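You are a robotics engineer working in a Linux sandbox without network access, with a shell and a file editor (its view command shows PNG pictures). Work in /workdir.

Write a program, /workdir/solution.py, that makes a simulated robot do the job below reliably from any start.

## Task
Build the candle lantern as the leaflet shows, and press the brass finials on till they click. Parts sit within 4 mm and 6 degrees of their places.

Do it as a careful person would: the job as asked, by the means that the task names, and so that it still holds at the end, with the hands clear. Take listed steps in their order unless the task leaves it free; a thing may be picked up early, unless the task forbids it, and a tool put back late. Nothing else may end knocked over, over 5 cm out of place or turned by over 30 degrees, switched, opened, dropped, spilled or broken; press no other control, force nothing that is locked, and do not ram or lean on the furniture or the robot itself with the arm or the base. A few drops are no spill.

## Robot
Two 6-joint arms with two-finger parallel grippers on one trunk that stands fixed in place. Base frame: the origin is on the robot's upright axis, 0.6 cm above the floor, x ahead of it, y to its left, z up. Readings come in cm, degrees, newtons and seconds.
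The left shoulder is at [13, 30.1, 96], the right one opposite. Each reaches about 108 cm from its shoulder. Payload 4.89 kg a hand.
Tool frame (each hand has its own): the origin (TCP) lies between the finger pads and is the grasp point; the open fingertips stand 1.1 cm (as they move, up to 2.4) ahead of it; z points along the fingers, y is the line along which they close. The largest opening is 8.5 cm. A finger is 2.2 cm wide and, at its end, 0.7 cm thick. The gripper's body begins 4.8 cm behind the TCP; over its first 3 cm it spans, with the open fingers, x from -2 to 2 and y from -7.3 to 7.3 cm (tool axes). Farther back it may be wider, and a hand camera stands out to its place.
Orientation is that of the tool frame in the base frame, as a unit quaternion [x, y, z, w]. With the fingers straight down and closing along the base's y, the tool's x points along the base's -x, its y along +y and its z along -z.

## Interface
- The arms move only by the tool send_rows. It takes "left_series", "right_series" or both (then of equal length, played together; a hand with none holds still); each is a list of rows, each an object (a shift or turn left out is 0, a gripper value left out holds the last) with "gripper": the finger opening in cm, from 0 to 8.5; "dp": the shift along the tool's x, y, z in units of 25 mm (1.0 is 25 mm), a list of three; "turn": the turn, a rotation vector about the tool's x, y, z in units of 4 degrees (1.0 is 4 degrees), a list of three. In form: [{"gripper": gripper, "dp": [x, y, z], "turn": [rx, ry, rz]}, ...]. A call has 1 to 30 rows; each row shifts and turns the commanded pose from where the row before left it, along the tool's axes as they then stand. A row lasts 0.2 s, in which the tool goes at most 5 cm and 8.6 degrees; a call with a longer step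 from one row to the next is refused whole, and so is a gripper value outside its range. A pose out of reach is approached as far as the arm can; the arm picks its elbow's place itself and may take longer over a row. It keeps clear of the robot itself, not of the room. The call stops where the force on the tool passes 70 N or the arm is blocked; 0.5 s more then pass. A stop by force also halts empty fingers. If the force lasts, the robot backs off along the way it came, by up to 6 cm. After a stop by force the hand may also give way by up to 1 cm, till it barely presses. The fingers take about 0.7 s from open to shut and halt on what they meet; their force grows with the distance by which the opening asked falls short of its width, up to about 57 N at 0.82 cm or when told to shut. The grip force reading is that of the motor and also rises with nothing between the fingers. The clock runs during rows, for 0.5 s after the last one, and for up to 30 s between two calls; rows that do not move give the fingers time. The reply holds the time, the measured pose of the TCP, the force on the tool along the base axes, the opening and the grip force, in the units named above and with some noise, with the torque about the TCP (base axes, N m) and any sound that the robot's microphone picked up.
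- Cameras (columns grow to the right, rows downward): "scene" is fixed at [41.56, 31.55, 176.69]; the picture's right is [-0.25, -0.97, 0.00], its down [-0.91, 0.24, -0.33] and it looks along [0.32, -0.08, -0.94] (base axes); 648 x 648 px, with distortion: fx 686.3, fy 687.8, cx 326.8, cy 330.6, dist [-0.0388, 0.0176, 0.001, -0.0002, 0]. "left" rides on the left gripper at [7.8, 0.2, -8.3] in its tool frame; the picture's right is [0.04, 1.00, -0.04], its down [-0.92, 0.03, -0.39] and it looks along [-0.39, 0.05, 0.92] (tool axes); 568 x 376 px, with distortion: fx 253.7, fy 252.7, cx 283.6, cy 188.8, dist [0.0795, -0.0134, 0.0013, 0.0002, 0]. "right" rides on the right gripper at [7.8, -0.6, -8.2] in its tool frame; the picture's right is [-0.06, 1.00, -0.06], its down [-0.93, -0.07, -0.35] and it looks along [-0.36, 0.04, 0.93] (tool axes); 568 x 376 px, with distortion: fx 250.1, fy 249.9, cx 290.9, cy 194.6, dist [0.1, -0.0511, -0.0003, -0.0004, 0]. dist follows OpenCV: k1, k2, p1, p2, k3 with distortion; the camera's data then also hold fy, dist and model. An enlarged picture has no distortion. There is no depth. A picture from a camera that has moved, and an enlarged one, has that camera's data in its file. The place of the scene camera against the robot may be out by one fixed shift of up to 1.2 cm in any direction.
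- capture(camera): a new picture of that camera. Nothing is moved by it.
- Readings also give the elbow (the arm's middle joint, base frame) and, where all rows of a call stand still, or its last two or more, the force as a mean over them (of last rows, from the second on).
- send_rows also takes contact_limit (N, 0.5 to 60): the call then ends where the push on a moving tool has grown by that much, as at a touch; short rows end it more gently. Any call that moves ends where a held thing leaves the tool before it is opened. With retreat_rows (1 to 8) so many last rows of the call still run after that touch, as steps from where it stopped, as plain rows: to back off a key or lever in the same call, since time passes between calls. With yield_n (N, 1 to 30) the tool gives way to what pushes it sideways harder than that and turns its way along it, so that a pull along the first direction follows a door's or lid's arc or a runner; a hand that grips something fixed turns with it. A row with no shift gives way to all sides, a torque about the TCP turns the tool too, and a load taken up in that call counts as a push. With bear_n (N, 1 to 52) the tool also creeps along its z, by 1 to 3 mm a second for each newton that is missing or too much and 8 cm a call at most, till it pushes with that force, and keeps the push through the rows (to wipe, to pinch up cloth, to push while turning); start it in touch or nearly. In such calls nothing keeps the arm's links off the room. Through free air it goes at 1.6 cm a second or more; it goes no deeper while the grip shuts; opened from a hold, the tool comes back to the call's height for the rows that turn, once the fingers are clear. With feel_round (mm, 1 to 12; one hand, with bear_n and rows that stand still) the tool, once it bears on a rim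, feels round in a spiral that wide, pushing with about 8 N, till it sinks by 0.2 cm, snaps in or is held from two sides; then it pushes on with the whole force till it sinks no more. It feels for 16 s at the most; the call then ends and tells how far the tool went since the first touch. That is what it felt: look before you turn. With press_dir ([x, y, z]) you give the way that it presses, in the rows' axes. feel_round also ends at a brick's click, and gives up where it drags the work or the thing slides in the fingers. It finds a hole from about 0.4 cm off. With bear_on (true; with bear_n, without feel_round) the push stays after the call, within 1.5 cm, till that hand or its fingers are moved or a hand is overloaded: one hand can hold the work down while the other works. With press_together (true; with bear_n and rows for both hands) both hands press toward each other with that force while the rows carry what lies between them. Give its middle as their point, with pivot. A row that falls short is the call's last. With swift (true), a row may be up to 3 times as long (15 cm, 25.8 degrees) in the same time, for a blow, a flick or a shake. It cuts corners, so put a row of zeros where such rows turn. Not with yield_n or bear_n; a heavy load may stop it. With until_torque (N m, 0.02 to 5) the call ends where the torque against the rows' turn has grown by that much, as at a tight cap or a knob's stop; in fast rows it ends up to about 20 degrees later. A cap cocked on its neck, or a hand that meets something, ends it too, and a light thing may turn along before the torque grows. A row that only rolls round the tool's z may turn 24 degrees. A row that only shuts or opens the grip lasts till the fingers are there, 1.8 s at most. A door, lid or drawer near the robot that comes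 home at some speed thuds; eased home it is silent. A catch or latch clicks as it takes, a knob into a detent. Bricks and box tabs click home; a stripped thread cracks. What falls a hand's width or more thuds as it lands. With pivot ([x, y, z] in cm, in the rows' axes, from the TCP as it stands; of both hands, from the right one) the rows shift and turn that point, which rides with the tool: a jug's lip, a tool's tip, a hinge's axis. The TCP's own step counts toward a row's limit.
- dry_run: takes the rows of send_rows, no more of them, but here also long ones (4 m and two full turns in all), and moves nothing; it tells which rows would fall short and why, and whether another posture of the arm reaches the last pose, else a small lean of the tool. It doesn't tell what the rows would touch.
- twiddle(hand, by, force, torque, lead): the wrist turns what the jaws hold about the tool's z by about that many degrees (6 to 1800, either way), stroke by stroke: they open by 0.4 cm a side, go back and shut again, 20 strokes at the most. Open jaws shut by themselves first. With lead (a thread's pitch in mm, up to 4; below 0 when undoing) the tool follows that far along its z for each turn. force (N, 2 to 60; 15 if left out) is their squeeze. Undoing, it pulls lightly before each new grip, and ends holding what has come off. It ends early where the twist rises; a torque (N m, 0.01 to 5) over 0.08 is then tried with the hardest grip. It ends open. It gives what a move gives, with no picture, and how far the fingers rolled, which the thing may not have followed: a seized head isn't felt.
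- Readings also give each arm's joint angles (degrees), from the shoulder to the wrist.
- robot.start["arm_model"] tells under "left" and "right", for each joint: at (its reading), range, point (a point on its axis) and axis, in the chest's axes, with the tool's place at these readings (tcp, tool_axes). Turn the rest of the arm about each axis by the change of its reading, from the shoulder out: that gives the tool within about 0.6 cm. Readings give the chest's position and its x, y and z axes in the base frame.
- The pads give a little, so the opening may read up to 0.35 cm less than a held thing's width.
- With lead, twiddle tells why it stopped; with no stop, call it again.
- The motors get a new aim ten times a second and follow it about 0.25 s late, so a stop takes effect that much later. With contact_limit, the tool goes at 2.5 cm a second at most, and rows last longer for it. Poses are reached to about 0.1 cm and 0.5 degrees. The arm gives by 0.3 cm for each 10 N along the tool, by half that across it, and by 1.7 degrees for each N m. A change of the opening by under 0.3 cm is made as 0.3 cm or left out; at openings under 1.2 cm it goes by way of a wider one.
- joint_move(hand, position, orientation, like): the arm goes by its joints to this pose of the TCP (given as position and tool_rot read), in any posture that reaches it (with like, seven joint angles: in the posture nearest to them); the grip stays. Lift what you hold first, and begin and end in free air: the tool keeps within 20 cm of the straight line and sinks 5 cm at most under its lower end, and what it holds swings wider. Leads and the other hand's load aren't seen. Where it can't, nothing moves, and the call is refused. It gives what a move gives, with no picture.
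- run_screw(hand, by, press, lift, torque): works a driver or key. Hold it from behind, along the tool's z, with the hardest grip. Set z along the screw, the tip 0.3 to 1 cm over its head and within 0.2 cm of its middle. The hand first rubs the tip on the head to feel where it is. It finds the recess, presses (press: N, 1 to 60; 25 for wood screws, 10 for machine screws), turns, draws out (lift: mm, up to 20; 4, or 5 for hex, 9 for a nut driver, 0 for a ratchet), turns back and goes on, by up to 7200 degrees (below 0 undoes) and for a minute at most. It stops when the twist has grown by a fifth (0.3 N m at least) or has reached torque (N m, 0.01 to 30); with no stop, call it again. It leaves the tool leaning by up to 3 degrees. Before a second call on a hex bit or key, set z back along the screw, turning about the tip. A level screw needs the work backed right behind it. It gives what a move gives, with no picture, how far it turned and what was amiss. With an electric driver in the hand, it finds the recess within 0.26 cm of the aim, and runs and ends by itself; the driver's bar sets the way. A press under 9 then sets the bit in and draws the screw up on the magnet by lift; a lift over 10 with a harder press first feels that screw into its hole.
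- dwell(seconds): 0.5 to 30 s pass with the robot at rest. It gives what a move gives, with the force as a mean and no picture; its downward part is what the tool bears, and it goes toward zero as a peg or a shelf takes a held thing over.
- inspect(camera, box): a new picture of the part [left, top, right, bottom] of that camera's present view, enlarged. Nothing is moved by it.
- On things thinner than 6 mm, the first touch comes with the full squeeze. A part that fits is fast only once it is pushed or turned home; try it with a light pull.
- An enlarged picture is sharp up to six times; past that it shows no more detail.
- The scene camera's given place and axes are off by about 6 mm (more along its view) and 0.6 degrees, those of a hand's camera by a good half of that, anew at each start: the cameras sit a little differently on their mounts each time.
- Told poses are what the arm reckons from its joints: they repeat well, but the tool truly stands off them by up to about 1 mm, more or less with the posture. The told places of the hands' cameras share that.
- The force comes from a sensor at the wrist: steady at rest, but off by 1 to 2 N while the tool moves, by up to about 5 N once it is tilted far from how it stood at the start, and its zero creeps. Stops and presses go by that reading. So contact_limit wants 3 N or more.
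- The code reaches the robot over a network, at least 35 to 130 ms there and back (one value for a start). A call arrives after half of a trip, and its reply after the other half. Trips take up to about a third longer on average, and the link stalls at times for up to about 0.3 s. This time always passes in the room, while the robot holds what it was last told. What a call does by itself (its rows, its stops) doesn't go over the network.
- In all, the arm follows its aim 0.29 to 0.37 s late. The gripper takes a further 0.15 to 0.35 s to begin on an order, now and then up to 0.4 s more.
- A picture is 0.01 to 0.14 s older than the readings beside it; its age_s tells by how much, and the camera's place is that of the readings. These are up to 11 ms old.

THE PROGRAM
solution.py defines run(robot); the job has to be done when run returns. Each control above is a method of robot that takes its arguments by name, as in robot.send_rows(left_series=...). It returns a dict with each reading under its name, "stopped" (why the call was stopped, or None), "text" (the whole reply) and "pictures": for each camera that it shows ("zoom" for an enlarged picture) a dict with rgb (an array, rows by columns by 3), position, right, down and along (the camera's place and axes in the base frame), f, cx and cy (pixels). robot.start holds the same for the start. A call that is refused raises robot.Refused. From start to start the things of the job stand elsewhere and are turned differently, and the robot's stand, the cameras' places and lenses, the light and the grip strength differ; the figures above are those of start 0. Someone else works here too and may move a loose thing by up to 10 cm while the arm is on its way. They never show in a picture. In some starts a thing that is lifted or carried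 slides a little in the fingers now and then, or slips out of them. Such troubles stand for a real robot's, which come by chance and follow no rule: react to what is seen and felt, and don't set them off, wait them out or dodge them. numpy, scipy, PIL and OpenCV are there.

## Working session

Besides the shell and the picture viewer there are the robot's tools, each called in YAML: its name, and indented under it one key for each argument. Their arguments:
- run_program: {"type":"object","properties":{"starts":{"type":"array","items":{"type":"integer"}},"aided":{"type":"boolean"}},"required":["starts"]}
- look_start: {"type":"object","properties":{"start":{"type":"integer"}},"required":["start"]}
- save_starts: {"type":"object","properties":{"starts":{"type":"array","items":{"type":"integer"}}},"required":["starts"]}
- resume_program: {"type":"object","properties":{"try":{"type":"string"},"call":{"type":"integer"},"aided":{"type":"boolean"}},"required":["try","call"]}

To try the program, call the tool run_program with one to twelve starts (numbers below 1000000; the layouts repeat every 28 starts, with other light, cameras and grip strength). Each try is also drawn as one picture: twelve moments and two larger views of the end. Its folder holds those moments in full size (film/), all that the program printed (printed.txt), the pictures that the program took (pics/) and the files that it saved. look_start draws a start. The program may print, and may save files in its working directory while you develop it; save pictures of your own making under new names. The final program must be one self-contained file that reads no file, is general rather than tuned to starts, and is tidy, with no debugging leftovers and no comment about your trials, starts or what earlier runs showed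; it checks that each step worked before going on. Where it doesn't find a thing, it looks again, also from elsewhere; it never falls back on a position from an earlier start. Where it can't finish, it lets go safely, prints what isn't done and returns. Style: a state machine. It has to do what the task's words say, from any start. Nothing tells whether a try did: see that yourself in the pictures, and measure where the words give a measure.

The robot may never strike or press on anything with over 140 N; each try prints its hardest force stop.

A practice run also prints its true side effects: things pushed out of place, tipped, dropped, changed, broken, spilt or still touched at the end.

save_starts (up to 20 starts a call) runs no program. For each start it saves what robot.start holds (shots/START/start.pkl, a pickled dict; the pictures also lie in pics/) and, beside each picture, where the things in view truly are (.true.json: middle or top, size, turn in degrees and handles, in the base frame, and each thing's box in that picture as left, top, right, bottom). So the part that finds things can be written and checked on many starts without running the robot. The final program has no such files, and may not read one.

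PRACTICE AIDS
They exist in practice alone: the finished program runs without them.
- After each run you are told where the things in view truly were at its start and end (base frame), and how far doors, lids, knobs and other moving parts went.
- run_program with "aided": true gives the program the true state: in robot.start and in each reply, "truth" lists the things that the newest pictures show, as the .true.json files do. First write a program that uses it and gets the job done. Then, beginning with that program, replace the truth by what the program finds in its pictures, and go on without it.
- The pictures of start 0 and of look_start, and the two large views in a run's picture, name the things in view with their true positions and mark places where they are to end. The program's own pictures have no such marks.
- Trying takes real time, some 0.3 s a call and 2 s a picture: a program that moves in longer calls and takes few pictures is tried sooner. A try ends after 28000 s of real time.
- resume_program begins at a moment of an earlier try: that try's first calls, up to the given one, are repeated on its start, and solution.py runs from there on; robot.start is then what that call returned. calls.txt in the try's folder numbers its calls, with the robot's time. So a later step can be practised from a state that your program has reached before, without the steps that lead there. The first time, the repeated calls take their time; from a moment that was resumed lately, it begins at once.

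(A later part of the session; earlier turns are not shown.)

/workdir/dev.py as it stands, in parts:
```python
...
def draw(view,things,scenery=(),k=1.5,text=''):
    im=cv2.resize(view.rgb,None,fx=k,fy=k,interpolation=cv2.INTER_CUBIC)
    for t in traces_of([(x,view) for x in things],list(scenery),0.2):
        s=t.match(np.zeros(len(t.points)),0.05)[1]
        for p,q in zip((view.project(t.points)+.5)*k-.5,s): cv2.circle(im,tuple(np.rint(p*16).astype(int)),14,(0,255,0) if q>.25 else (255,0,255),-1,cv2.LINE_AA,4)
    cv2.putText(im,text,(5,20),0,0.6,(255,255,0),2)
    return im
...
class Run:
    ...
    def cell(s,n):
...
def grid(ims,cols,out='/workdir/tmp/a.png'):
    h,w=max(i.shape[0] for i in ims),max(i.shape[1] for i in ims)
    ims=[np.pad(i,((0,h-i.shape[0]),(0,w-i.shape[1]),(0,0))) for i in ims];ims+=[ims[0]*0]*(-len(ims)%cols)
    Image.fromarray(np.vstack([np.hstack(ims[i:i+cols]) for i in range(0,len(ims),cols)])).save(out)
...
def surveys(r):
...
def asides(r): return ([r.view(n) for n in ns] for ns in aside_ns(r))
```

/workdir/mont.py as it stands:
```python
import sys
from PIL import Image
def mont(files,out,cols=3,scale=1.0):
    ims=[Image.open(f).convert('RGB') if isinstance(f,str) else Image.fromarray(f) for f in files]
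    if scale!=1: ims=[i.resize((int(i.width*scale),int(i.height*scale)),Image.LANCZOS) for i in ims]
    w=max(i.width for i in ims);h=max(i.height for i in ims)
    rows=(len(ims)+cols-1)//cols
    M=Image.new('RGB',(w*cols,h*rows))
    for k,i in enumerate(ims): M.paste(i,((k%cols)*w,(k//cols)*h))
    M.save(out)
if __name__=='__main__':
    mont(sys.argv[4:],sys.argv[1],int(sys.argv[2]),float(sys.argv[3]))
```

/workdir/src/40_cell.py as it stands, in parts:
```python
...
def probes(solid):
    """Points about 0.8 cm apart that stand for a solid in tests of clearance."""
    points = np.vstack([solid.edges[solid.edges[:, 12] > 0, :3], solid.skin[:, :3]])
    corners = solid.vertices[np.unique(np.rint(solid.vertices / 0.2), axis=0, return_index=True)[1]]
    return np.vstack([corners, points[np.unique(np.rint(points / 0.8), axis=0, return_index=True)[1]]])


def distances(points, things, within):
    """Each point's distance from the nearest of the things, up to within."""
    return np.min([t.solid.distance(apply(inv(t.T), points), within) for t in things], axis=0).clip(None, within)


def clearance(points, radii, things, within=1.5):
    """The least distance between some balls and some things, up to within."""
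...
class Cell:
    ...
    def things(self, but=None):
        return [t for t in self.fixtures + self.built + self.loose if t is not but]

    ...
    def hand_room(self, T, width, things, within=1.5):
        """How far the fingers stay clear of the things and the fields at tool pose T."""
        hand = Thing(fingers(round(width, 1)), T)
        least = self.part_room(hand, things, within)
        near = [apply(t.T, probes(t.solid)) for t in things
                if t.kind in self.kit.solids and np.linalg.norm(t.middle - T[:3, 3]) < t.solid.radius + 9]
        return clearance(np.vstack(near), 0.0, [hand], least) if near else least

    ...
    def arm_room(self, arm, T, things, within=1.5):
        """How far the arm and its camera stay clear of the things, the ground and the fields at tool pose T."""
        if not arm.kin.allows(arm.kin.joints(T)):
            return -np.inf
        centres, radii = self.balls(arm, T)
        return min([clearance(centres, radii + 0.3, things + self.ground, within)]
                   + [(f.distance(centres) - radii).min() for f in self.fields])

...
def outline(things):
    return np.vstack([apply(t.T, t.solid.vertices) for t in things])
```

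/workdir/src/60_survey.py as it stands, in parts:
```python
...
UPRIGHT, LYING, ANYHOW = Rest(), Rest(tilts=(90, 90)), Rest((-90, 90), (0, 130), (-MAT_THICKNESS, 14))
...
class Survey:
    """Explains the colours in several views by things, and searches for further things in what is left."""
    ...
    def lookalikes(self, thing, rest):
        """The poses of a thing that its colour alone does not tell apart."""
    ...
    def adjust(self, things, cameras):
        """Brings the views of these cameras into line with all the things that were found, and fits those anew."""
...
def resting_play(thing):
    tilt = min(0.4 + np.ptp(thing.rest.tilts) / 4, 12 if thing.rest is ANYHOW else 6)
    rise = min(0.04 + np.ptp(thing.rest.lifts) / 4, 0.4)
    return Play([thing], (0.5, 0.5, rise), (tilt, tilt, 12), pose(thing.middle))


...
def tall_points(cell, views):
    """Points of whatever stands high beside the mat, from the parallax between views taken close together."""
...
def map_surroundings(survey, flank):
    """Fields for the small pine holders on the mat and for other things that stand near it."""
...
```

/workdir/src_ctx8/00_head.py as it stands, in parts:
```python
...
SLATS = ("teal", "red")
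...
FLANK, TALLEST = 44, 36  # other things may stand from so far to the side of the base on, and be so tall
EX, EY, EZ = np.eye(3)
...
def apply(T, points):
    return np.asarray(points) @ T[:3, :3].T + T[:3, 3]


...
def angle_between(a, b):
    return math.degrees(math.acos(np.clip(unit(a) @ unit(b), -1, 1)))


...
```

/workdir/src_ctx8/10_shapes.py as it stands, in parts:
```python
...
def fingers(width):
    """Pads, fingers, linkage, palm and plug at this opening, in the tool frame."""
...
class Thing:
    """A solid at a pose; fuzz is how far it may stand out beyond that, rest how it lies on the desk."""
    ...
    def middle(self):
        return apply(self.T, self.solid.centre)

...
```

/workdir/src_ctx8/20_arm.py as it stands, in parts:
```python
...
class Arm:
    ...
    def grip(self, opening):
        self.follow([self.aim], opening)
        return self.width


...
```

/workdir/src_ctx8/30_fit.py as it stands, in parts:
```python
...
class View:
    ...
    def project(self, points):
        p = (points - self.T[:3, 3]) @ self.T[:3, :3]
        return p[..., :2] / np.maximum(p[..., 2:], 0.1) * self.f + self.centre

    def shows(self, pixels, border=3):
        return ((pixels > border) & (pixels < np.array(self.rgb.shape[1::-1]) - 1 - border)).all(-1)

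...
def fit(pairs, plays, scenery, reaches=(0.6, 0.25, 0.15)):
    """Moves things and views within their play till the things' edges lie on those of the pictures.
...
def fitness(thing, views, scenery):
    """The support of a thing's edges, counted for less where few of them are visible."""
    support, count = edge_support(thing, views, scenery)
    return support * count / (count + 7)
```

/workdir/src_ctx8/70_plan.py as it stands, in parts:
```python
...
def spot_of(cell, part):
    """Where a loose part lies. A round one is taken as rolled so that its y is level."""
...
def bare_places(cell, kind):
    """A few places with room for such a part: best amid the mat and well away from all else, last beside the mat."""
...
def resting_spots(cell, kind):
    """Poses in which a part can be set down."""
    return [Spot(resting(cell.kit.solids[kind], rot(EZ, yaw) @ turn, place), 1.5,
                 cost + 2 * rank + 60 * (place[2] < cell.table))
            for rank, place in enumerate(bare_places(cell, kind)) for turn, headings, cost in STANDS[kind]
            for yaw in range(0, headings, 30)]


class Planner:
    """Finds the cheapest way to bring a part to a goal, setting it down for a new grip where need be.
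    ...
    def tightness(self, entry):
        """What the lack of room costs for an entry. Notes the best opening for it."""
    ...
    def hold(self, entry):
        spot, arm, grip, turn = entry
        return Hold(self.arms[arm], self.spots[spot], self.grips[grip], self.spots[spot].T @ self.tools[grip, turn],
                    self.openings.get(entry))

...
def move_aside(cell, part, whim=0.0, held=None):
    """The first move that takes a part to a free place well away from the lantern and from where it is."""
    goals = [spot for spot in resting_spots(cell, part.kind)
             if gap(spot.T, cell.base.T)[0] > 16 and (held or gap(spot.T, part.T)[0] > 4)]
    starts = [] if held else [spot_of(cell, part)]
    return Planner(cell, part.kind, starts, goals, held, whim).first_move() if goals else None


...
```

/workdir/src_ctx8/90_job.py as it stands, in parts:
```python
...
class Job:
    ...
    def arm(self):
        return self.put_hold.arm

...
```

View /workdir/runs/034_start100/film.png

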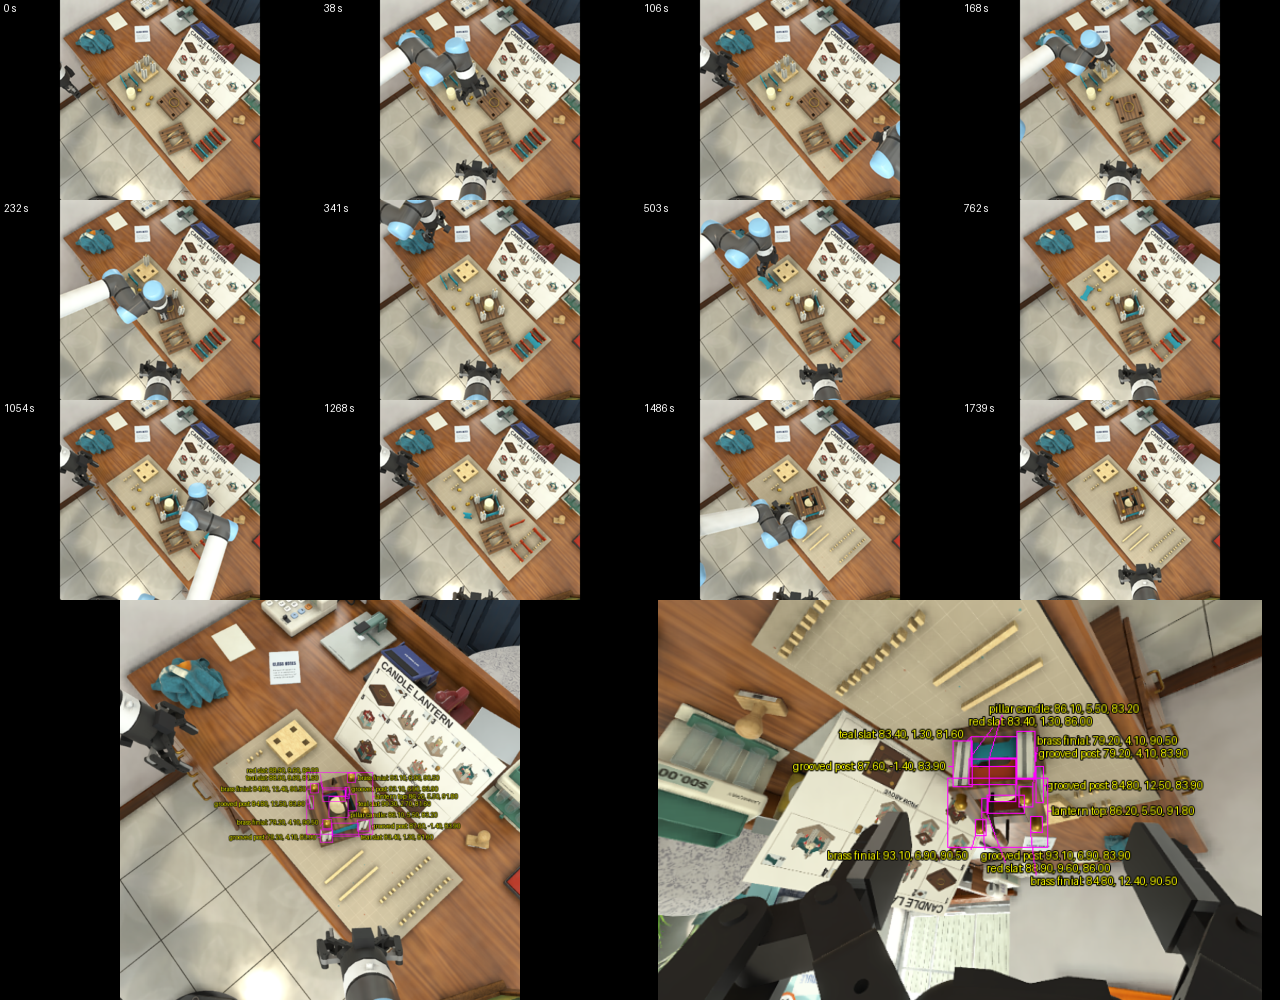

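```bash
cd /workdir && grep -E " (move|SETBACK|stock|nudge|aside|closer) " runs/034_start100/log.txt | cut -c1-200 | awk '$1>140'
```

```text
154 307 move right teal teal [17.92, 1.1] [17.91, 1.1] [9.0, 57.0, 51.0, 102.0, 107.0, 112.0] [17.0, 67.0, 32.0, 113.0, 79.0, -38.0] [-0.48, 0.0, 2.88, 0.0, 162.0, 0.0]
162 330 SETBACK the part slipped out of the fingers
183 368 stock 11 [('red', [3.3, -28.9, 2.2], (0.67, 1018, 0.39, False)), ('teal', [0.9, -28.8, 2.9], (0.8, 1044, 0.87, False))] [('red', (0.66, 685, 0.2, False)), ('teal', (0.38, 1006, 0.6, False)), (
189 412 closer teal 3 0.94 [-7.07, -28.74, 2.36, 0.14, 0.08, -89.97]
195 422 closer red 3 0.96 [2.85, -28.69, 2.29, -3.66, 3.99, -89.86]
201 433 closer teal 3 0.95 [0.88, -28.68, 2.72, 98.28, -98.11, -45.05]
201 433 move right teal teal [17.86, 1.1] [17.91, 1.1] [11.0, 49.0, 67.0, 109.0, 106.0, 113.0] [17.0, 68.0, 32.0, 113.0, 79.0, -38.0] [-0.48, 0.0, 2.88, 0.0, 162.0, 0.0]
218 470 move left teal teal [8.44, 1.8] [8.89, 1.1] [-2.0, 46.0, 74.0, 124.0, 98.0, 65.0] [18.0, 56.0, 52.0, 117.0, 88.0, -15.0] [-0.24, 0.0, 2.93, 0.0, 171.0, 0.0]
226 491 SETBACK the part slipped out of the fingers
246 522 stock 11 [('teal', [-12.6, 28.3, 1.4], (0.93, 976, 0.91, False))] [('teal', (0.26, 958, 0.55, False)), ('teal', (0.2, 958, 0.56, False)), ('teal', (0.28, 877, 0.5, False)), ('teal', (0.21, 958
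252 565 closer red 3 0.95 [2.88, -28.74, 2.36, -3.41, 4.45, -89.8]
258 576 closer teal 3 0.94 [0.9, -28.7, 2.7, 98.09, -97.89, -45.19]
265 592 closer teal 3 0.98 [-12.58, 28.21, 1.35, 77.0, 64.72, 83.66]
265 592 move left teal teal [8.82, 1.8] [8.89, 1.1] [0.0, 53.0, 60.0, 116.0, 99.0, 78.0] [18.0, 56.0, 52.0, 117.0, 88.0, -15.0] [-0.24, 0.0, 2.93, 0.0, 171.0, 0.0]
281 623 move left teal None [44.38, 1.8] [60.0, 1.8] [9.0, 56.0, 68.0, 124.0, 134.0, 92.0] [29.0, 55.0, 93.0, 189.0, 138.0, -140.0] [-0.4, 2.39, 0.0, -29.58, 110.4, -110.4]
289 648 SETBACK the part slipped out of the fingers
310 685 stock 10 [('teal', [-16.3, 22.2, 1.0], (0.87, 883, 0.91, False))] [('teal', (0.2, 904, 0.54, False)), ('teal', (0.2, 961, 0.62, False)), ('teal', (0.18, 978, 0.74, False)), ('teal', (0.19, 949
316 728 closer red 3 0.96 [2.88, -28.75, 2.35, -3.72, 4.1, -89.76]
322 739 closer teal 3 0.95 [0.87, -28.71, 2.73, 98.07, -97.89, -45.21]
330 754 closer teal 3 0.98 [-16.29, 22.19, 1.01, 32.93, -117.76, -121.55]
330 754 move right teal None [55.25, 1.8] [45.0, 1.8] [45.0, 78.0, 41.0, 169.0, 119.0, -158.0] [22.0, 44.0, 77.0, 100.0, 131.0, 120.0] [4.23, 2.13, 0.0, -41.77, -100.84, 100.84]
338 777 SETBACK the part slipped out of the fingers
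359 814 stock 10 [('teal', [-17.5, 21.4, 0.3], (0.94, 1511, 0.9, False))] [('teal', (0.28, 1366, 0.42, False)), ('teal', (0.3, 1321, 0.53, False)), ('teal', (0.3, 1303, 0.51, False)), ('teal', (0.28, 
365 858 closer red 3 0.95 [2.9, -28.76, 2.39, -3.24, 3.96, -89.59]
371 868 closer teal 3 0.97 [0.89, -28.68, 2.7, 98.06, -97.83, -45.29]
379 884 closer teal 3 0.97 [-17.49, 21.47, 0.26, 32.97, -107.64, -107.99]
379 884 move right teal None [44.96, 1.8] [45.0, 1.8] [40.0, 75.0, 41.0, 160.0, 102.0, 13.0] [22.0, 47.0, 78.0, 104.0, 131.0, -60.0] [-0.88, 2.25, 0.0, -41.77, 100.84, -100.84]
393 918 move left teal teal [63.0, 1.8] [26.89, 0.7] [49.0, 67.0, 69.0, 189.0, 132.0, -152.0] [10.0, 53.0, 66.0, 144.0, 79.0, -21.0] [0.14, 0.0, 3.1, 0.0, 153.0, 0.0]
415 972 SETBACK there is no way to bring a teal slat to its place
434 1006 stock 10 [] []
440 1039 closer red 3 0.95 [2.87, -28.77, 2.36, -3.64, 4.1, -89.75]
446 1050 closer teal 3 0.97 [0.89, -28.69, 2.71, 98.04, -97.85, -45.29]
446 1050 nudge right [86.86, -16.49, 80.92, 100.72, -123.22, 22.33] [84.31, -29.04, 80.92, 100.72, -123.22, 22.33]
471 1105 stock 9 [('teal', [0.5, -30.4, 1.9], (0.87, 961, 0.88, False))] [('teal', (0.34, 1035, 0.68, False)), ('teal', (0.33, 1042, 0.56, False)), ('teal', (0.34, 1036, 0.69, False)), ('teal', (0.33,
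477 1148 closer top 3 0.82 [-12.86, -15.12, 1.16, 0.46, -0.03, 163.45]
483 1158 closer red 3 0.92 [-10.36, -28.66, 2.31, -0.11, 0.34, -89.77]
489 1169 closer red 3 0.95 [2.86, -28.68, 2.33, -4.01, 3.94, -89.99]
495 1180 closer teal 3 0.93 [0.42, -30.37, 1.59, 71.51, -79.74, -52.75]
495 1180 move right red None [18.72, 1.1] [18.0, 1.8] [9.0, 69.0, 29.0, 86.0, 105.0, 111.0] [15.0, 57.0, 58.0, 128.0, 103.0, 44.0] [-1.34, 0.0, 2.45, 0.0, 162.0, 0.0]
509 1211 move right teal None [28.3, 0.7] [15.0, 1.8] [11.0, 55.0, 63.0, 121.0, 118.0, 110.0] [31.0, 58.0, 59.0, 130.0, 98.0, 30.0] [-0.19, 2.36, 0.0, -15.7, 119.27, -119.27]
511 1224 move right teal None [43.94, 1.1] [60.0, 1.8] [14.0, 71.0, 31.0, 80.0, 129.0, -57.0] [28.0, 58.0, 89.0, 208.0, 89.0, -1.0] [0.4, 2.39, 0.0, -29.58, -110.4, 110.4]
526 1260 move left teal teal [63.0, 1.8] [26.91, 0.7] [-4.0, 52.0, 106.0, 199.0, 37.0, 137.0] [22.0, 54.0, 57.0, 118.0, 116.0, 77.0] [0.14, 0.0, 3.1, 0.0, 153.0, 0.0]
542 1299 move right red red [18.0, 1.8] [17.91, 1.8] [16.0, 56.0, 59.0, 128.0, 103.0, 44.0] [16.0, 63.0, 37.0, 113.0, 78.0, -39.0] [-2.34, 0.0, 2.45, 0.0, 162.0, 0.0]
558 1333 move left red red [17.86, 1.8] [17.89, 1.1] [30.0, 70.0, 30.0, 106.0, 73.0, -71.0] [17.0, 50.0, 62.0, 129.0, 85.0, -15.0] [-0.34, 0.0, 2.45, 0.0, 162.0, 0.0]
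574 1367 move left red red [45.58, 1.8] [44.89, 1.1] [22.0, 81.0, 18.0, 110.0, 45.0, 105.0] [7.0, 50.0, 79.0, 171.0, 72.0, 161.0] [0.77, 0.0, 2.18, -0.0, -135.0, -0.0]
592 1401 move right red red [19.49, 1.8] [17.91, 1.1] [8.0, 70.0, 27.0, 91.0, 108.0, 112.0] [22.0, 57.0, 49.0, 120.0, 80.0, -33.0] [-0.34, 0.0, 2.45, 0.0, 162.0, 0.0]
610 1442 move right top top [19.68, 1.8] [19.91, 1.8] [22.0, 42.0, 81.0, 136.0, 105.0, 48.0] [19.0, 57.0, 38.0, 111.0, 78.0, -36.0] [-0.48, 0.0, 7.59, 0.0, 160.0, 0.0]
625 1468 move left finial finial [48.04, 1.8] [40.02, 1.8] [22.0, 52.0, 77.0, 120.0, 137.0, -77.0] [3.0, 70.0, 21.0, 90.0, 50.0, -91.0] [-1.52, 0.0, 2.57, 0.0, 140.0, 0.0]
648 1513 move left finial finial [18.19, 1.8] [69.87, 1.1] [6.0, 46.0, 85.0, 147.0, 82.0, -26.0] [33.0, 69.0, 51.0, 174.0, 144.0, -150.0] [1.68, 0.0, 2.06, -0.0, -110.0, -0.0]
672 1556 move left finial finial [15.28, 0.7] [69.86, 1.8] [-2.0, 49.0, 76.0, 133.0, 77.0, -56.0] [29.0, 54.0, 86.0, 205.0, 128.0, -164.0] [1.68, 0.0, 2.06, -0.0, -110.0, -0.0]
674 1563 move left finial finial [19.28, 0.7] [69.86, 1.8] [-3.0, 48.0, 78.0, 136.0, 73.0, -58.0] [29.0, 54.0, 86.0, 205.0, 128.0, -164.0] [1.68, 0.0, 2.06, -0.0, -110.0, -0.0]
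696 1602 SETBACK there is no way to bring a finial to its place
717 1642 stock 1 [] []
717 1642 move left finial None [30.04, 1.8] [0.0, 1.8] [-1.0, 54.0, 68.0, 126.0, 60.0, -86.0] [4.0, 51.0, 67.0, 118.0, 90.0, 64.0] [0.45, -1.82, 1.22, 0.0, 127.28, 127.28]
731 1678 move left finial finial [20.0, 1.8] [69.86, 1.1] [1.0, 45.0, 87.0, 150.0, 80.0, -27.0] [20.0, 54.0, 86.0, 207.0, 119.0, -168.0] [1.68, 0.0, 2.06, -0.0, -110.0, -0.0]
741 1700 move left None finial [57.84, 1.8] [-0.0, 45.0, 91.0, 183.0, 50.0, 148.0] [1.59, 0.02, 2.24, -0.29, -122.07, 0.01]
```

```bash
cd /workdir && grep -E " (move|SETBACK|stock|nudge|aside) " runs/034_start113/log.txt | sed -E 's/\] \[-?[0-9.]+, [0-9.]+, [0-9.]+, [0-9.]+, .*//' | cut -c1-170 | awk '$1>140 || /aside/'
```

```text
26 34 aside 302 [10.49, 15.41, 20.84] [78.05, 79.79, 81.24] [36.61, 38.12, 40.65]
43 56 aside 481 [7.96, 13.01, 20.84] [-55.66, 78.97, 81.24] [14.0, 37.23, 40.65]
141 253 move left teal teal [17.51, 1.1] [18.0, 0.7
157 286 SETBACK there is no way to bring a teal slat to its place
177 346 stock 12 [] []
177 346 move left teal None [44.92, 1.8] [45.0, 1.8
180 384 move left teal None [15.71, 1.1] [15.0, 1.8
186 398 SETBACK the fingers touched something on their way to the teal slat
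207 435 stock 12 [] []
225 490 move right teal None [31.64, 1.8] [60.0, 1.8
239 518 move left teal teal [72.0, 1.8] [18.0, 0.7
255 555 SETBACK there is no way to bring a teal slat to its place
275 615 stock 11 [] []
275 615 move left red None [30.51, 1.8] [30.0, 1.8
278 654 move left red None [45.39, 1.8] [45.0, 1.8
286 684 SETBACK the part slipped out of the fingers
309 725 stock 10 [('red', [1.4, -16.2, 0.4], (0.97, 1030, 0.8, False))] [('red', (0.27, 973, 0.63, False)), ('red', (0.32, 988, 0.53, False)), ('red', (0.21, 1026, 0.61, 
330 795 move right teal None [31.58, 1.8] [60.0, 1.8
346 831 move left teal teal [72.0, 1.8] [18.0, 0.7
363 866 move left red None [15.36, 1.8] [15.0, 1.8
366 882 move left red None [31.99, 1.8] [30.0, 1.8
381 918 move left red None [32.43, 1.8] [30.0, 1.8
395 948 move left teal None [37.34, 1.8] [60.0, 1.8
410 986 move left teal teal [72.0, 1.8] [18.0, 0.7
428 1029 move left red red [17.41, 1.8] [18.0, 1.1
445 1064 move left red None [30.0, 1.8] [60.0, 1.8
460 1095 move right red red [54.0, 1.8] [36.0, 1.1
472 1124 move right None None [37.07, 1.8
479 1136 move left red red [0.0, 1.8] [0.0, 1.1
495 1163 move left red None [45.0, 1.8] [45.0, 1.8
510 1193 move left red red [63.0, 1.8] [27.0, 1.1
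512 1200 SETBACK the red slat is not where it was
534 1242 stock 6 [('red', [-10.6, 4.4, 1.1], (0.86, 1146, 0.8, False))] [('red', (0.27, 782, -0.54, False)), ('red', (0.33, 1153, 0.49, False)), ('red', (0.33, 1154, 0.51
541 1284 nudge left [78.84, 28.67, 79.6, 45.45, 164.14, -3.98
565 1342 stock 6 [('red', [-11.8, 1.6, 0.3], (1.0, 1113, 0.82, False))] [('red', (0.22, 1131, 0.56, False)), ('red', (0.23, 1126, 0.62, False)), ('red', (0.23, 1118, 0.48
571 1386 move left red None [45.07, 0.7] [45.0, 1.8
586 1418 move left red red [63.0, 1.8] [27.0, 1.1
597 1442 move left None None [28.9, 1.8
605 1456 move left red red [0.0, 1.8] [0.0, 1.1
620 1479 SETBACK there is no way to bring a red slat to its place
640 1514 stock 6 [] []
640 1514 SETBACK there is no way to bring a red slat to its place
661 1560 stock 6 [] []
669 1586 move left red None [45.14, 1.8] [45.0, 1.8
685 1624 move left red red [63.0, 1.8] [27.0, 1.1
701 1656 move left top top [0.14, 1.8] [0.0, 1.8
716 1677 move left finial finial [27.48, 1.8] [60.0, 1.8
742 1725 move left finial finial [34.18, 1.8] [50.0, 1.8
751 1748 SETBACK the part slipped out of the fingers
770 1774 stock 2 [('finial', [-8.4, 20.8, 1.2], (0.81, 260, 0.7, False))] []
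776 1798 move left finial finial [29.72, 1.1] [30.0, 1.8
802 1844 move left finial finial [17.01, 1.8] [70.0, 1.8
829 1891 move left finial None [10.23, 1.8] [10.0, 1.8
842 1919 move left finial finial [20.0, 1.8] [70.0, 1.8
```

View /workdir/runs/034_start113/film.png

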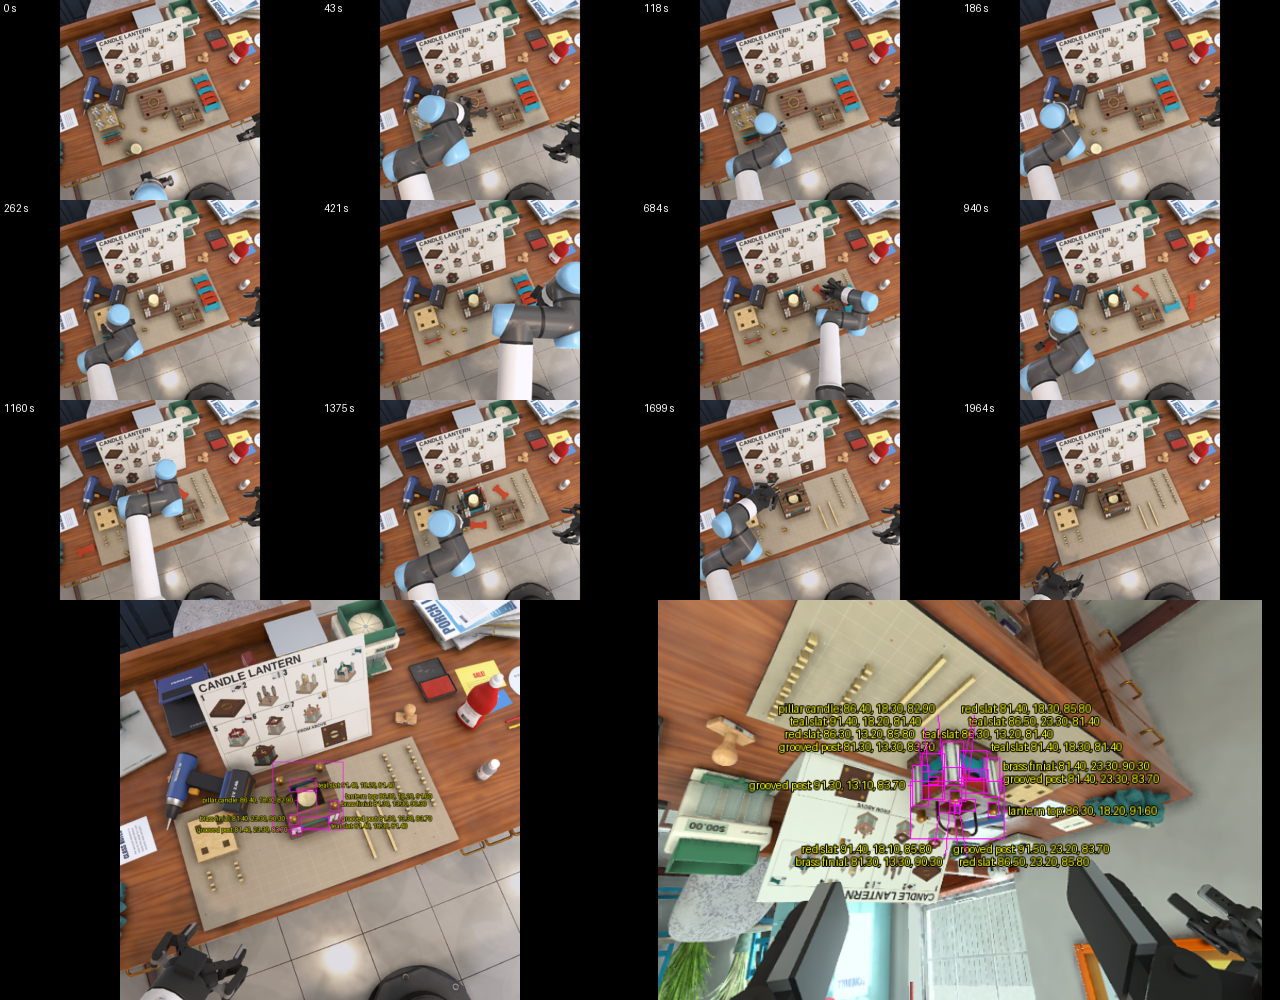

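```bash
cd /workdir && cat > tmp/hf.py <<'E'
from dev import *
ims=[]
for name in sys.argv[1:]:
    r=Run(name);b,c,views=next(surveys(r));c=r.cell(min([k for k in r.V if k>b] or [b]))
    A=list(asides(r))
    for vs in A: c.peaks=np.vstack([c.peaks,tall_points(c,vs)])
    for vv in (views,views+[vs[0] for vs in A]):
        f=map_surroundings(Survey(c,vv,c.things()),FLANK)[1]
        H=f.filled.sum(2)*0.8
        im=cv2.resize(cv2.applyColorMap((H*7).clip(0,255).astype(np.uint8),cv2.COLORMAP_VIRIDIS)[::-1,::-1,::-1],None,fx=3,fy=3,interpolation=cv2.INTER_NEAREST)
        cv2.putText(im,name[9:],(270,20),0,0.6,(255,255,255),2);ims.append(im)
grid(ims,2)
E
./py tmp/hf.py 034_start113 034_start100 034_start40 034_start38 034_start28
```

```text
(no output)
```

View /workdir/tmp/a.png

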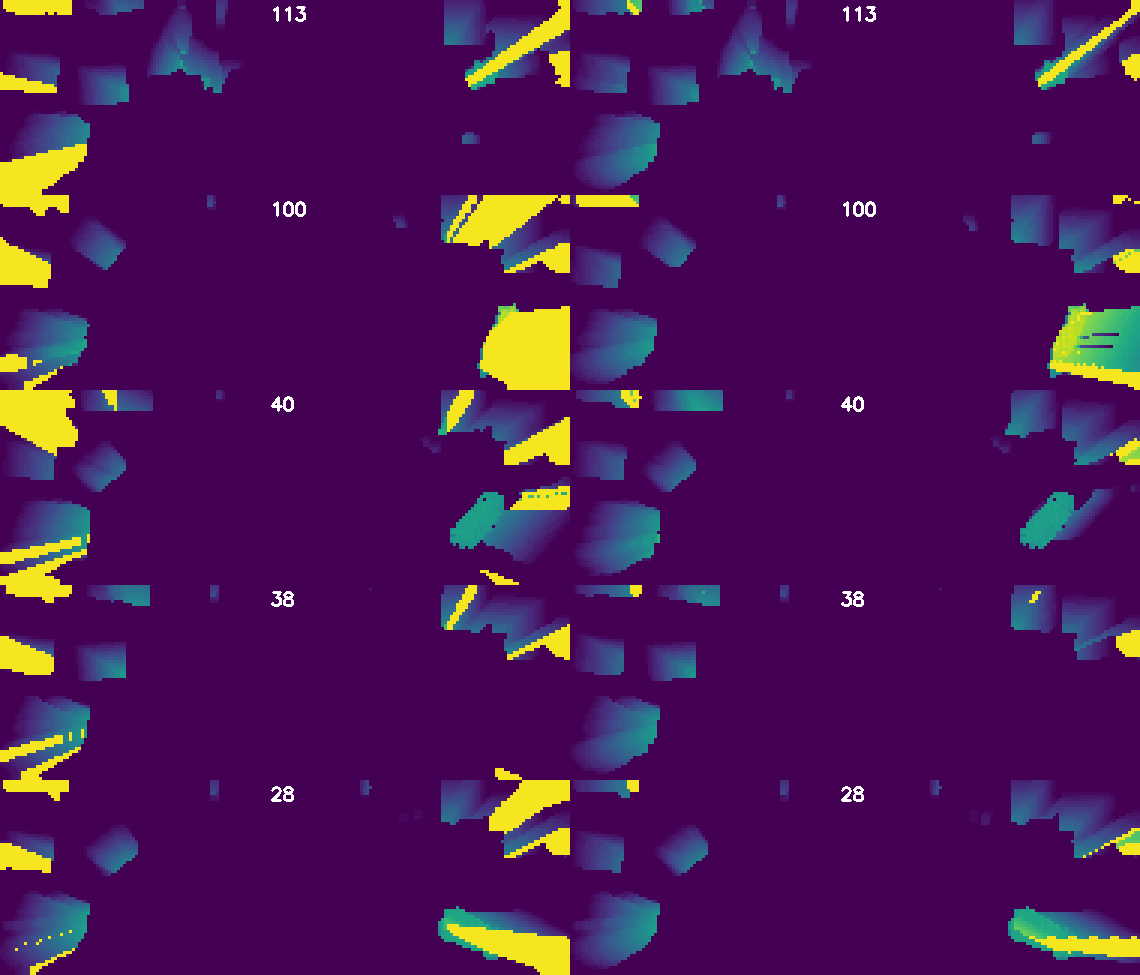

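```bash
cd /workdir && cat > tmp/why.py <<'E'
from dev import *
name,n,kind=sys.argv[1],int(sys.argv[2]),sys.argv[3]
r=Run(name);A=list(asides(r))
b,c0,views=[s for s in itertools.takewhile(lambda s:s[0]<n,surveys(r))][-1]
c0=r.cell(min(k for k in r.V if k>b))
for vs in A: c0.peaks=np.vstack([c0.peaks,tall_points(c0,vs)])
F=map_surroundings(Survey(c0,views,c0.things()),FLANK)
F2=map_surroundings(Survey(c0,views+[v[0] for v in A],c0.things()),FLANK)
c=r.cell(min(k for k in r.V if k>n))
print([(p.kind,apply(inv(c.mat),p.middle).round(1).tolist()) for p in c.loose if p.kind in SLATS+(kind,)])
for label,f in (('both',F),('+aside',F2),('holders',F[:1]),('clutter',F[1:]),('none',[])):
    c.fields=f
    parts=[p for p in c.loose if p.kind in (SLATS if kind in SLATS else (kind,))]
    print(name,n,label,[int(move_aside(c,p) is not None) for p in parts],len(list(bare_places(c,kind))),flush=True)
E
(./py tmp/why.py 034_start113 157 teal; ./py tmp/why.py 034_start113 255 teal) > tmp/o1.txt & (./py tmp/why.py 034_start113 620 red; ./py tmp/why.py 034_start100 696 finial) > tmp/o2.txt; wait; cat tmp/o1.txt tmp/o2.txt
```

```text
[('teal', [4.2, -29.0, 1.7]), ('red', [0.9, -29.0, 1.9]), ('teal', [-2.4, -29.0, 2.0]), ('teal', [-12.3, -29.0, 1.1]), ('red', [-8.9, -28.9, 2.1]), ('red', [-5.7, -29.0, 2.0]), ('red', [-12.0, 26.0, 2.3])]
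034_start113 157 both [0, 0, 0, 0, 0, 0, 1] 7
034_start113 157 +aside [0, 0, 0, 0, 0, 0, 1] 7
034_start113 157 holders [0, 0, 0, 0, 0, 0, 1] 7
034_start113 157 clutter [0, 0, 0, 0, 0, 0, 1] 7
034_start113 157 none [0, 0, 0, 0, 0, 0, 1] 7
[('red', [1.0, -29.1, 1.7]), ('teal', [-2.4, -28.8, 1.9]), ('teal', [-12.3, -28.8, 1.1]), ('red', [-8.9, -28.9, 2.1]), ('red', [-5.6, -28.9, 1.9]), ('red', [-12.0, 26.1, 2.2])]
034_start113 255 both [0, 0, 0, 0, 0, 1] 7
034_start113 255 +aside [0, 0, 0, 0, 0, 1] 7
034_start113 255 holders [0, 0, 0, 0, 0, 1] 7
034_start113 255 clutter [0, 0, 0, 0, 0, 1] 7
034_start113 255 none [0, 0, 0, 0, 0, 1] 7
[('red', [1.5, -16.2, 0.0])]
034_start113 620 both [0] 7
034_start113 620 +aside [0] 7
034_start113 620 holders [0] 7
034_start113 620 clutter [0] 7
034_start113 620 none [0] 7
[('finial', [-7.4, 10.8, 1.0])]
034_start100 696 both [0] 7
034_start100 696 +aside [0] 7
034_start100 696 holders [0] 7
034_start100 696 clutter [1] 7
034_start100 696 none [1] 7
```

```bash
cd /workdir && cat > tmp/why2.py <<'E'
from dev import *
name,n=sys.argv[1],int(sys.argv[2])
r=Run(name);c=r.cell(min(k for k in r.V if k>n));c.fields=[]
parts=sorted([p for p in c.loose if p.kind in SLATS and apply(inv(c.mat),p.middle)[1]<0],key=lambda p:-p.middle[0])
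for p in parts: print(p.kind,apply(inv(c.mat),p.middle).round(2),round(angle_between(p.T[:3,1],EZ)),round(clearance(apply(p.T,probes(p.solid)),0.,[o for o in parts if o is not p]),2))
p=parts[0]
P=Planner(c,p.kind,[spot_of(c,p)],resting_spots(c,p.kind))
cnt=collections.Counter()
for a,g,t in np.argwhere(np.isfinite(P.costs[0])):
    e=(0,a,g,t);arm,spot,grip,T,_=P.hold(e);things=c.things(but=p)
    if grip.width<1: continue
    corners=apply(T,fingers(round(grip.width,1)).vertices)
    part=Thing(p.solid,spot.T)
    print(arm.name,round(grip.width,1),round(angle_between(T[:3,2],-EZ)),'ground %.2f arm %.2f'%(clearance(corners,0.,c.ground),c.arm_room(arm,T,things)),'hand',[round(c.hand_room(T,grip.width+2*s,things),2) for s in (.9,.55,.35,0)],'lift',[round(clearance(apply(part.T,probes(part.solid))+h*EZ,0.,[t for t in c.loose if t is not p],0),2) for h in np.arange(spot.lead,0,-1.2)],P.tightness(e))
E
./py tmp/why2.py 034_start113 157 | head -40;  ./py tmp/why2.py 034_start113 224 | head -6; grep -n "def calibrate_onlooker" -A22 src/50_setup.py
```

```text
teal [  4.16 -29.01   1.73] 1 -0.22
red [  0.88 -28.98   1.94] 2 -0.18
teal [ -2.39 -28.96   1.96] 2 -0.28
red [ -5.65 -28.96   1.98] 8 -0.28
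red [ -8.94 -28.93   2.14] 8 -0.28
teal [-12.31 -28.96   1.1 ] 23 -0.16
left 2.8 60 ground 1.50 arm -5.98 hand [-0.27, -0.09, -0.09, -0.13] lift [0.0, -0.22] inf
left 2.8 45 ground 1.50 arm 0.10 hand [-0.27, -0.09, -0.02, -0.2] lift [0.0, -0.22] inf
left 2.8 45 ground 1.50 arm 0.10 hand [-0.27, -0.26, -0.24, -0.2] lift [0.0, -0.22] inf
left 4.4 45 ground 1.49 arm 0.33 hand [-0.25, -0.22, -0.28, -0.24] lift [0.0, -0.22] inf
left 2.8 60 ground 1.50 arm -5.98 hand [-0.27, -0.18, -0.16, -0.13] lift [0.0, -0.22] inf
left 4.4 60 ground 1.49 arm -4.08 hand [-0.25, -0.26, -0.27, -0.25] lift [0.0, -0.22] inf
right 2.8 60 ground 1.50 arm -1.11 hand [-0.27, -0.09, -0.11, -0.13] lift [0.0, -0.22] inf
right 4.4 60 ground 1.49 arm -1.19 hand [-0.26, -0.25, -0.27, -0.25] lift [0.0, -0.22] inf
right 2.8 45 ground 1.50 arm 1.50 hand [-0.27, -0.09, -0.02, -0.19] lift [0.0, -0.22] inf
right 4.4 45 ground 1.49 arm 1.50 hand [-0.24, -0.23, -0.28, -0.23] lift [0.0, -0.22] inf
right 2.8 30 ground 1.50 arm 1.50 hand [-0.28, -0.09, -0.03, -0.23] lift [0.0, -0.22] inf
right 4.4 30 ground 1.49 arm 1.50 hand [-0.28, -0.17, -0.24, -0.28] lift [0.0, -0.22] inf
right 2.8 15 ground 1.49 arm 1.50 hand [-0.24, -0.14, -0.18, -0.23] lift [0.0, -0.22] inf
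right 4.4 15 ground 1.49 arm 1.50 hand [-0.26, -0.18, -0.24, -0.26] lift [0.0, -0.22] inf
right 2.8 1 ground 1.49 arm 1.50 hand [-0.19, -0.2, -0.24, -0.24] lift [0.0, -0.22] inf
right 2.8 1 ground 1.49 arm 1.50 hand [-0.19, -0.17, -0.22, -0.24] lift [0.0, -0.22] inf
right 4.4 1 ground 1.48 arm 1.50 hand [-0.28, -0.14, -0.25, -0.27] lift [0.0, -0.22] inf
right 2.8 15 ground 1.49 arm 1.50 hand [-0.24, -0.28, -0.25, -0.23] lift [0.0, -0.22] inf
right 4.4 15 ground 1.48 arm 1.50 hand [-0.11, -0.25, -0.25, -0.26] lift [0.0, -0.22] inf
right 2.8 30 ground 1.50 arm 1.50 hand [-0.28, -0.25, -0.28, -0.23] lift [0.0, -0.22] inf
right 4.4 30 ground 1.48 arm 1.50 hand [-0.23, -0.22, -0.28, -0.22] lift [0.0, -0.22] inf
right 2.8 45 ground 1.50 arm 1.50 hand [-0.27, -0.26, -0.23, -0.19] lift [0.0, -0.22] inf
right 4.4 45 ground 1.48 arm 1.50 hand [-0.2, -0.28, -0.23, -0.16] lift [0.0, -0.22] inf
right 2.8 60 ground 1.50 arm 1.50 hand [-0.27, -0.17, -0.15, -0.13] lift [0.0, -0.22] inf
right 4.4 60 ground 1.48 arm 1.50 hand [-0.17, -0.18, -0.23, -0.18] lift [0.0, -0.22] inf
teal [  4.27 -28.84   1.88] 10 -0.12
red [  1.04 -29.07   1.69] 1 -0.27
teal [ -2.35 -28.84   1.94] 10 -0.2
red [ -5.59 -28.93   1.95] 10 -0.26
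red [ -8.88 -28.89   2.07] 6 -0.25
teal [-12.4  -28.92   1.14] 23 -0.28
145:def calibrate_onlooker(cell, camera):
146-    """Corrects another camera's place by its picture of the measured base."""
147-    pairs = sight_pads(cell, cell.arms[camera]) if camera in cell.arms else []
148-    view = cell.look(camera, outline([cell.base]), 3)
149-    every = [view] + [v for _, v in pairs]
150-    play = Play(every, 0.1, 0.7, pairs[0][0].T) if pairs else Play(every, 1.0, 0.7)
151-    fit([(cell.base, view)], [play], [], (3.5, 1.2, 0.4))
152-    fit(pairs + [(cell.base, view)], [play], [], (0.25, 0.15))
153-    support, count = edge_support(cell.base, [view], [])
154-    if support < 0.6 or count < 80:
155-        return False
156-    cell.corrections[camera] = inv(view.told) @ view.T
157-    learn_tint(cell, view)
158-    return True
159-
```

```bash
cd /workdir && sed -n '/^class Trace/,$p' src/30_fit.py; cat > tmp/sh.py <<'E'
from dev import *
name=sys.argv[1]
r=Run(name);b,c,views=next(surveys(r));c=r.cell(min(k for k in r.V if k>b))
for v in views:
    if v.camera=='scene': v.T=v.told@c.corrections['scene']
s=Survey(c,views,c.things());c.onlookers=('scene','right');s.adjust(c.loose+c.fixtures[1:],c.onlookers)
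parts=sorted([p for p in c.loose if p.kind in SLATS and apply(inv(c.mat),p.middle)[1]<0],key=lambda p:-p.middle[0])
def tilt(p): n=c.mat[:3,:3].T@p.T[:3,1];n*=np.sign(n[2]);return round(math.degrees(math.asin(n[0])))
for p in parts:
    vs=[v for v in views if v.shows(v.project(p.middle),-20)];others=c.things(but=p);out=[]
    for t in s.lookalikes(p,ANYHOW):
        fit([(t,v) for v in vs],[resting_play(t)],others,(0.8,0.4,0.2))
        out.append((tilt(t),round(float(t.middle[2]-c.table),2),round(fitness(t,vs,others),2),round(float((distances(apply(t.T,probes(t.solid)),others,0)<-.1).mean()),2)))
    print(p.kind,tilt(p),[v.camera[0] for v in vs],out)
vs=[v for v in views if v.shows(v.project(parts[1].middle))]
ims=[]
for v in vs:
    P=v.project(outline(parts));(l,t),(rr,bb)=(P.min(0)-5).clip(0),P.max(0)+5;k=420/max(rr-l,bb-t)
    ims.append(draw(v,parts,c.things(),k)[int(t*k):int(bb*k),int(l*k):int(rr*k)])
grid(ims,4)
E
./py tmp/sh.py 034_start113
```

```text
class Trace:
    """The visible edges of a thing in one view, and the picture's edges that lie near them."""

    STEPS = 30

    def __init__(self, thing, view, scenery, reach, most=300):
        self.thing, self.view = thing, view
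        rows = thing.solid.edges
        rays = unit(apply(inv(thing.T), view.T[:3, 3]) - rows[:, :3])
        one, two = (rays * rows[:, 6:9]).sum(1), (rays * rows[:, 9:12]).sum(1)
        crease = (rows[:, 12] > 0) & (np.minimum(one, two) > 0.12)
        rows = rows[((one * two < 0) | crease) & (abs((rays * rows[:, 3:6]).sum(1)) < 0.985)]
        rows = rows[np.linspace(0, len(rows) - 1, min(len(rows), 2 * most)).astype(int)]
        points = apply(thing.T, rows[:, :3])
        keep = np.flatnonzero(view.shows(view.project(points), 4))
        keep = keep[~view.hidden(points[keep], [thing] + [t for t in scenery if t is not thing], thing)]
        if thing.solid.colours[0] in PALE and len(keep) and view.glare.any():
            keep = keep[sample(cv2.erode(view.glare, np.ones((5, 5))), view.project(points[keep])[None])[0] < 0.5]
        keep = keep[np.linspace(0, len(keep) - 1, min(len(keep), most)).astype(int)]
        self.points = points[keep]
        if len(keep):
            self.search(rows[keep, 3:6] @ thing.T[:3, :3].T, reach)

    def search(self, directions, reach):
        view = self.view
        pixels = view.project(self.points)
        along = unit(view.project(self.points + 0.01 * directions) - pixels)
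        across = along[:, ::-1] * (1, -1)
        self.pixel = (self.points - view.T[:3, 3]) @ view.T[:3, 2] / view.f
        self.pull = np.column_stack([across, -(across * (pixels - view.centre)).sum(1) / view.f]) @ view.T[:3, :3].T
        self.reach = max(reach, 4 * float(self.pixel.mean()))
        self.offsets = np.linspace(-self.reach, self.reach, 2 * self.STEPS + 1)
        grid = pixels[:, None] + (self.offsets / self.pixel[:, None])[..., None] * across[:, None]
        gx, gy = (sum(sample(image, grid + k * along[:, None]) / np.float32(3e4) for k in (-2, 0, 2))
                  for image in view.slopes)
        profile = (np.linalg.norm(gx * across[:, None, :1] + gy * across[:, None, 1:], axis=2)
                   - 0.7 * np.linalg.norm(gx * along[:, None, :1] + gy * along[:, None, 1:], axis=2))
        before, here, after = profile[:, :-2], profile[:, 1:-1], profile[:, 2:]
        window = 2 * round(3.5 * self.pixel.mean() / self.reach * self.STEPS) + 1
        echo = 0.25 * ndimage.maximum_filter1d(here, window, axis=1)
        peaks = np.where((here >= before) & (here > after) & (here > np.maximum(echo, 0.006)), here, 0)
        nudge = (before - after) / np.minimum(2 * (before - 2 * here + after), -1e-9)
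        best = np.argsort(-peaks, axis=1)[:, :5]
        self.found = self.offsets[best + 1] + np.take_along_axis(nudge, best, 1).clip(-1, 1) * self.reach / self.STEPS
        strength = np.take_along_axis(peaks, best, 1)
        self.strength = strength / (strength + 0.04)

    def match(self, moved, width):
        """For each sample, moved by so much, the likeliest edge's offset and how well it fits."""
        width = np.maximum(width, 0.9 * self.pixel)[:, None]
        score = self.strength * np.exp(-0.5 * ((self.found - moved[:, None]) / width) ** 2)
        best = score.argmax(1)[:, None]
        return np.take_along_axis(self.found, best, 1)[:, 0], np.take_along_axis(score, best, 1)[:, 0]

    def score(self, moved, width):
        """The summed fit of the samples for each column of offsets."""
        width = max(width, float(self.pixel.mean()))
        table = (self.strength[:, None] * np.exp(-0.5 * ((self.found[:, None] - self.offsets[:, None]) / width) ** 2)).max(2)
        table[:, [0, -1]] = 0
        index = np.rint(moved / self.reach * self.STEPS + self.STEPS).clip(0, 2 * self.STEPS).astype(int)
        return np.take_along_axis(table, index, 1).sum(0)


def traces_of(pairs, scenery, reach):
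    traces = [Trace(thing, view, scenery, reach) for thing, view in pairs]
    return [t for t in traces if len(t.points) >= 6]


def fit(pairs, plays, scenery, reaches=(0.6, 0.25, 0.15)):
    """Moves things and views within their play till the things' edges lie on those of the pictures.

    pairs are (thing, view). Reaches of 0.4 cm and more begin with a random search.
    """
    random = np.random.default_rng(0)
    for reach in reaches:
        traces = traces_of(pairs, scenery, reach)
        if not traces:
            return
        slopes = [np.hstack([play.slope(t) for play in plays]) for t in traces]
        used = np.concatenate([play.used for play in plays])
        step = np.zeros(len(used))
        if reach >= 0.4:
            effect = sum(J.T @ J for J in slopes) / sum(len(J) for J in slopes)
            spread = np.linalg.cholesky(np.linalg.inv(np.eye(len(used)) + effect / (0.35 * reach) ** 2))
            elite = step[:, None]
            for size in (1.0, 0.6, 0.35, 0.2, 0.1):
                tries = elite[:, random.integers(elite.shape[1], size=500)]
                tries = np.hstack([elite, tries + size * spread @ random.normal(size=tries.shape)])
                score = sum(t.score(J @ tries, reach * (0.07 + 0.12 * size)) for t, J in zip(traces, slopes))
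                elite = tries[:, np.argsort(0.5 * ((tries + used[:, None]) ** 2).sum(0) - score)[:16]]
            step = elite[:, 0]
        for width in np.geomspace(min(reach / 2.5, max(0.1, reach / 8)), 0.035, 6):
            H, g = np.eye(len(used)), -used
            for t, J in zip(traces, slopes):
                offset, weight = t.match(J @ step, width)
                weight = weight / (0.04 ** 2 + t.pixel ** 2)
                H, g = H + J.T @ (J * weight[:, None]), g + J.T @ (weight * offset)
            step = np.linalg.solve(H, g)
        for play, part in zip(plays, np.split(step, np.cumsum([len(p.used) for p in plays])[:-1])):
            play.move(part)


def edge_support(thing, views, scenery):
    """The share of the thing's visible edges that the pictures show, and how many samples are visible."""
    traces = traces_of([(thing, view) for view in views], scenery, 0.2)
    scores = np.concatenate([t.match(np.zeros(len(t.points)), 0.05)[1] for t in traces] + [[]])
    return float(np.minimum(scores / 0.4, 1).sum() / max(len(scores), 1)), len(scores)


def fitness(thing, views, scenery):
    """The support of a thing's edges, counted for less where few of them are visible."""
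    support, count = edge_support(thing, views, scenery)
    return support * count / (count + 7)

teal 1 ['l', 'l', 'r', 'r', 's', 's'] [(0, 1.66, 0.89, 0.07), (0, 1.67, 0.89, 0.07), (0, 1.66, 0.89, 0.07), (0, 1.66, 0.89, 0.07), (1, 1.7, 0.89, 0.05)]
red 2 ['l', 'l', 'r', 'r', 's', 's'] [(0, 1.87, 0.76, 0.09), (0, 1.88, 0.76, 0.12), (-2, 1.87, 0.75, 0.12), (2, 1.91, 0.79, 0.13), (-4, 1.88, 0.74, 0.16)]
teal 2 ['l', 'l', 'r', 'r', 's', 's'] [(-1, 1.92, 0.86, 0.11), (-1, 1.91, 0.87, 0.11), (0, 1.92, 0.91, 0.12), (2, 1.93, 0.91, 0.17), (-5, 1.99, 0.8, 0.16)]
red 8 ['l', 'r', 'r', 's', 's'] [(9, 1.95, 0.87, 0.19), (9, 1.95, 0.87, 0.19), (9, 1.95, 0.87, 0.19), (9, 1.96, 0.87, 0.2), (9, 1.94, 0.87, 0.19)]
red 8 ['l', 'r', 'r', 's', 's'] [(7, 2.1, 0.91, 0.07), (8, 2.12, 0.91, 0.07), (7, 2.13, 0.91, 0.07), (15, 2.17, 0.87, 0.02), (7, 2.1, 0.91, 0.07)]
teal -23 ['l', 'r', 'r', 's', 's'] [(-23, 1.08, 0.83, 0.04), (-23, 1.08, 0.83, 0.04), (-23, 1.08, 0.83, 0.04), (-23, 1.07, 0.83, 0.04), (-23, 1.08, 0.83, 0.04)]
```

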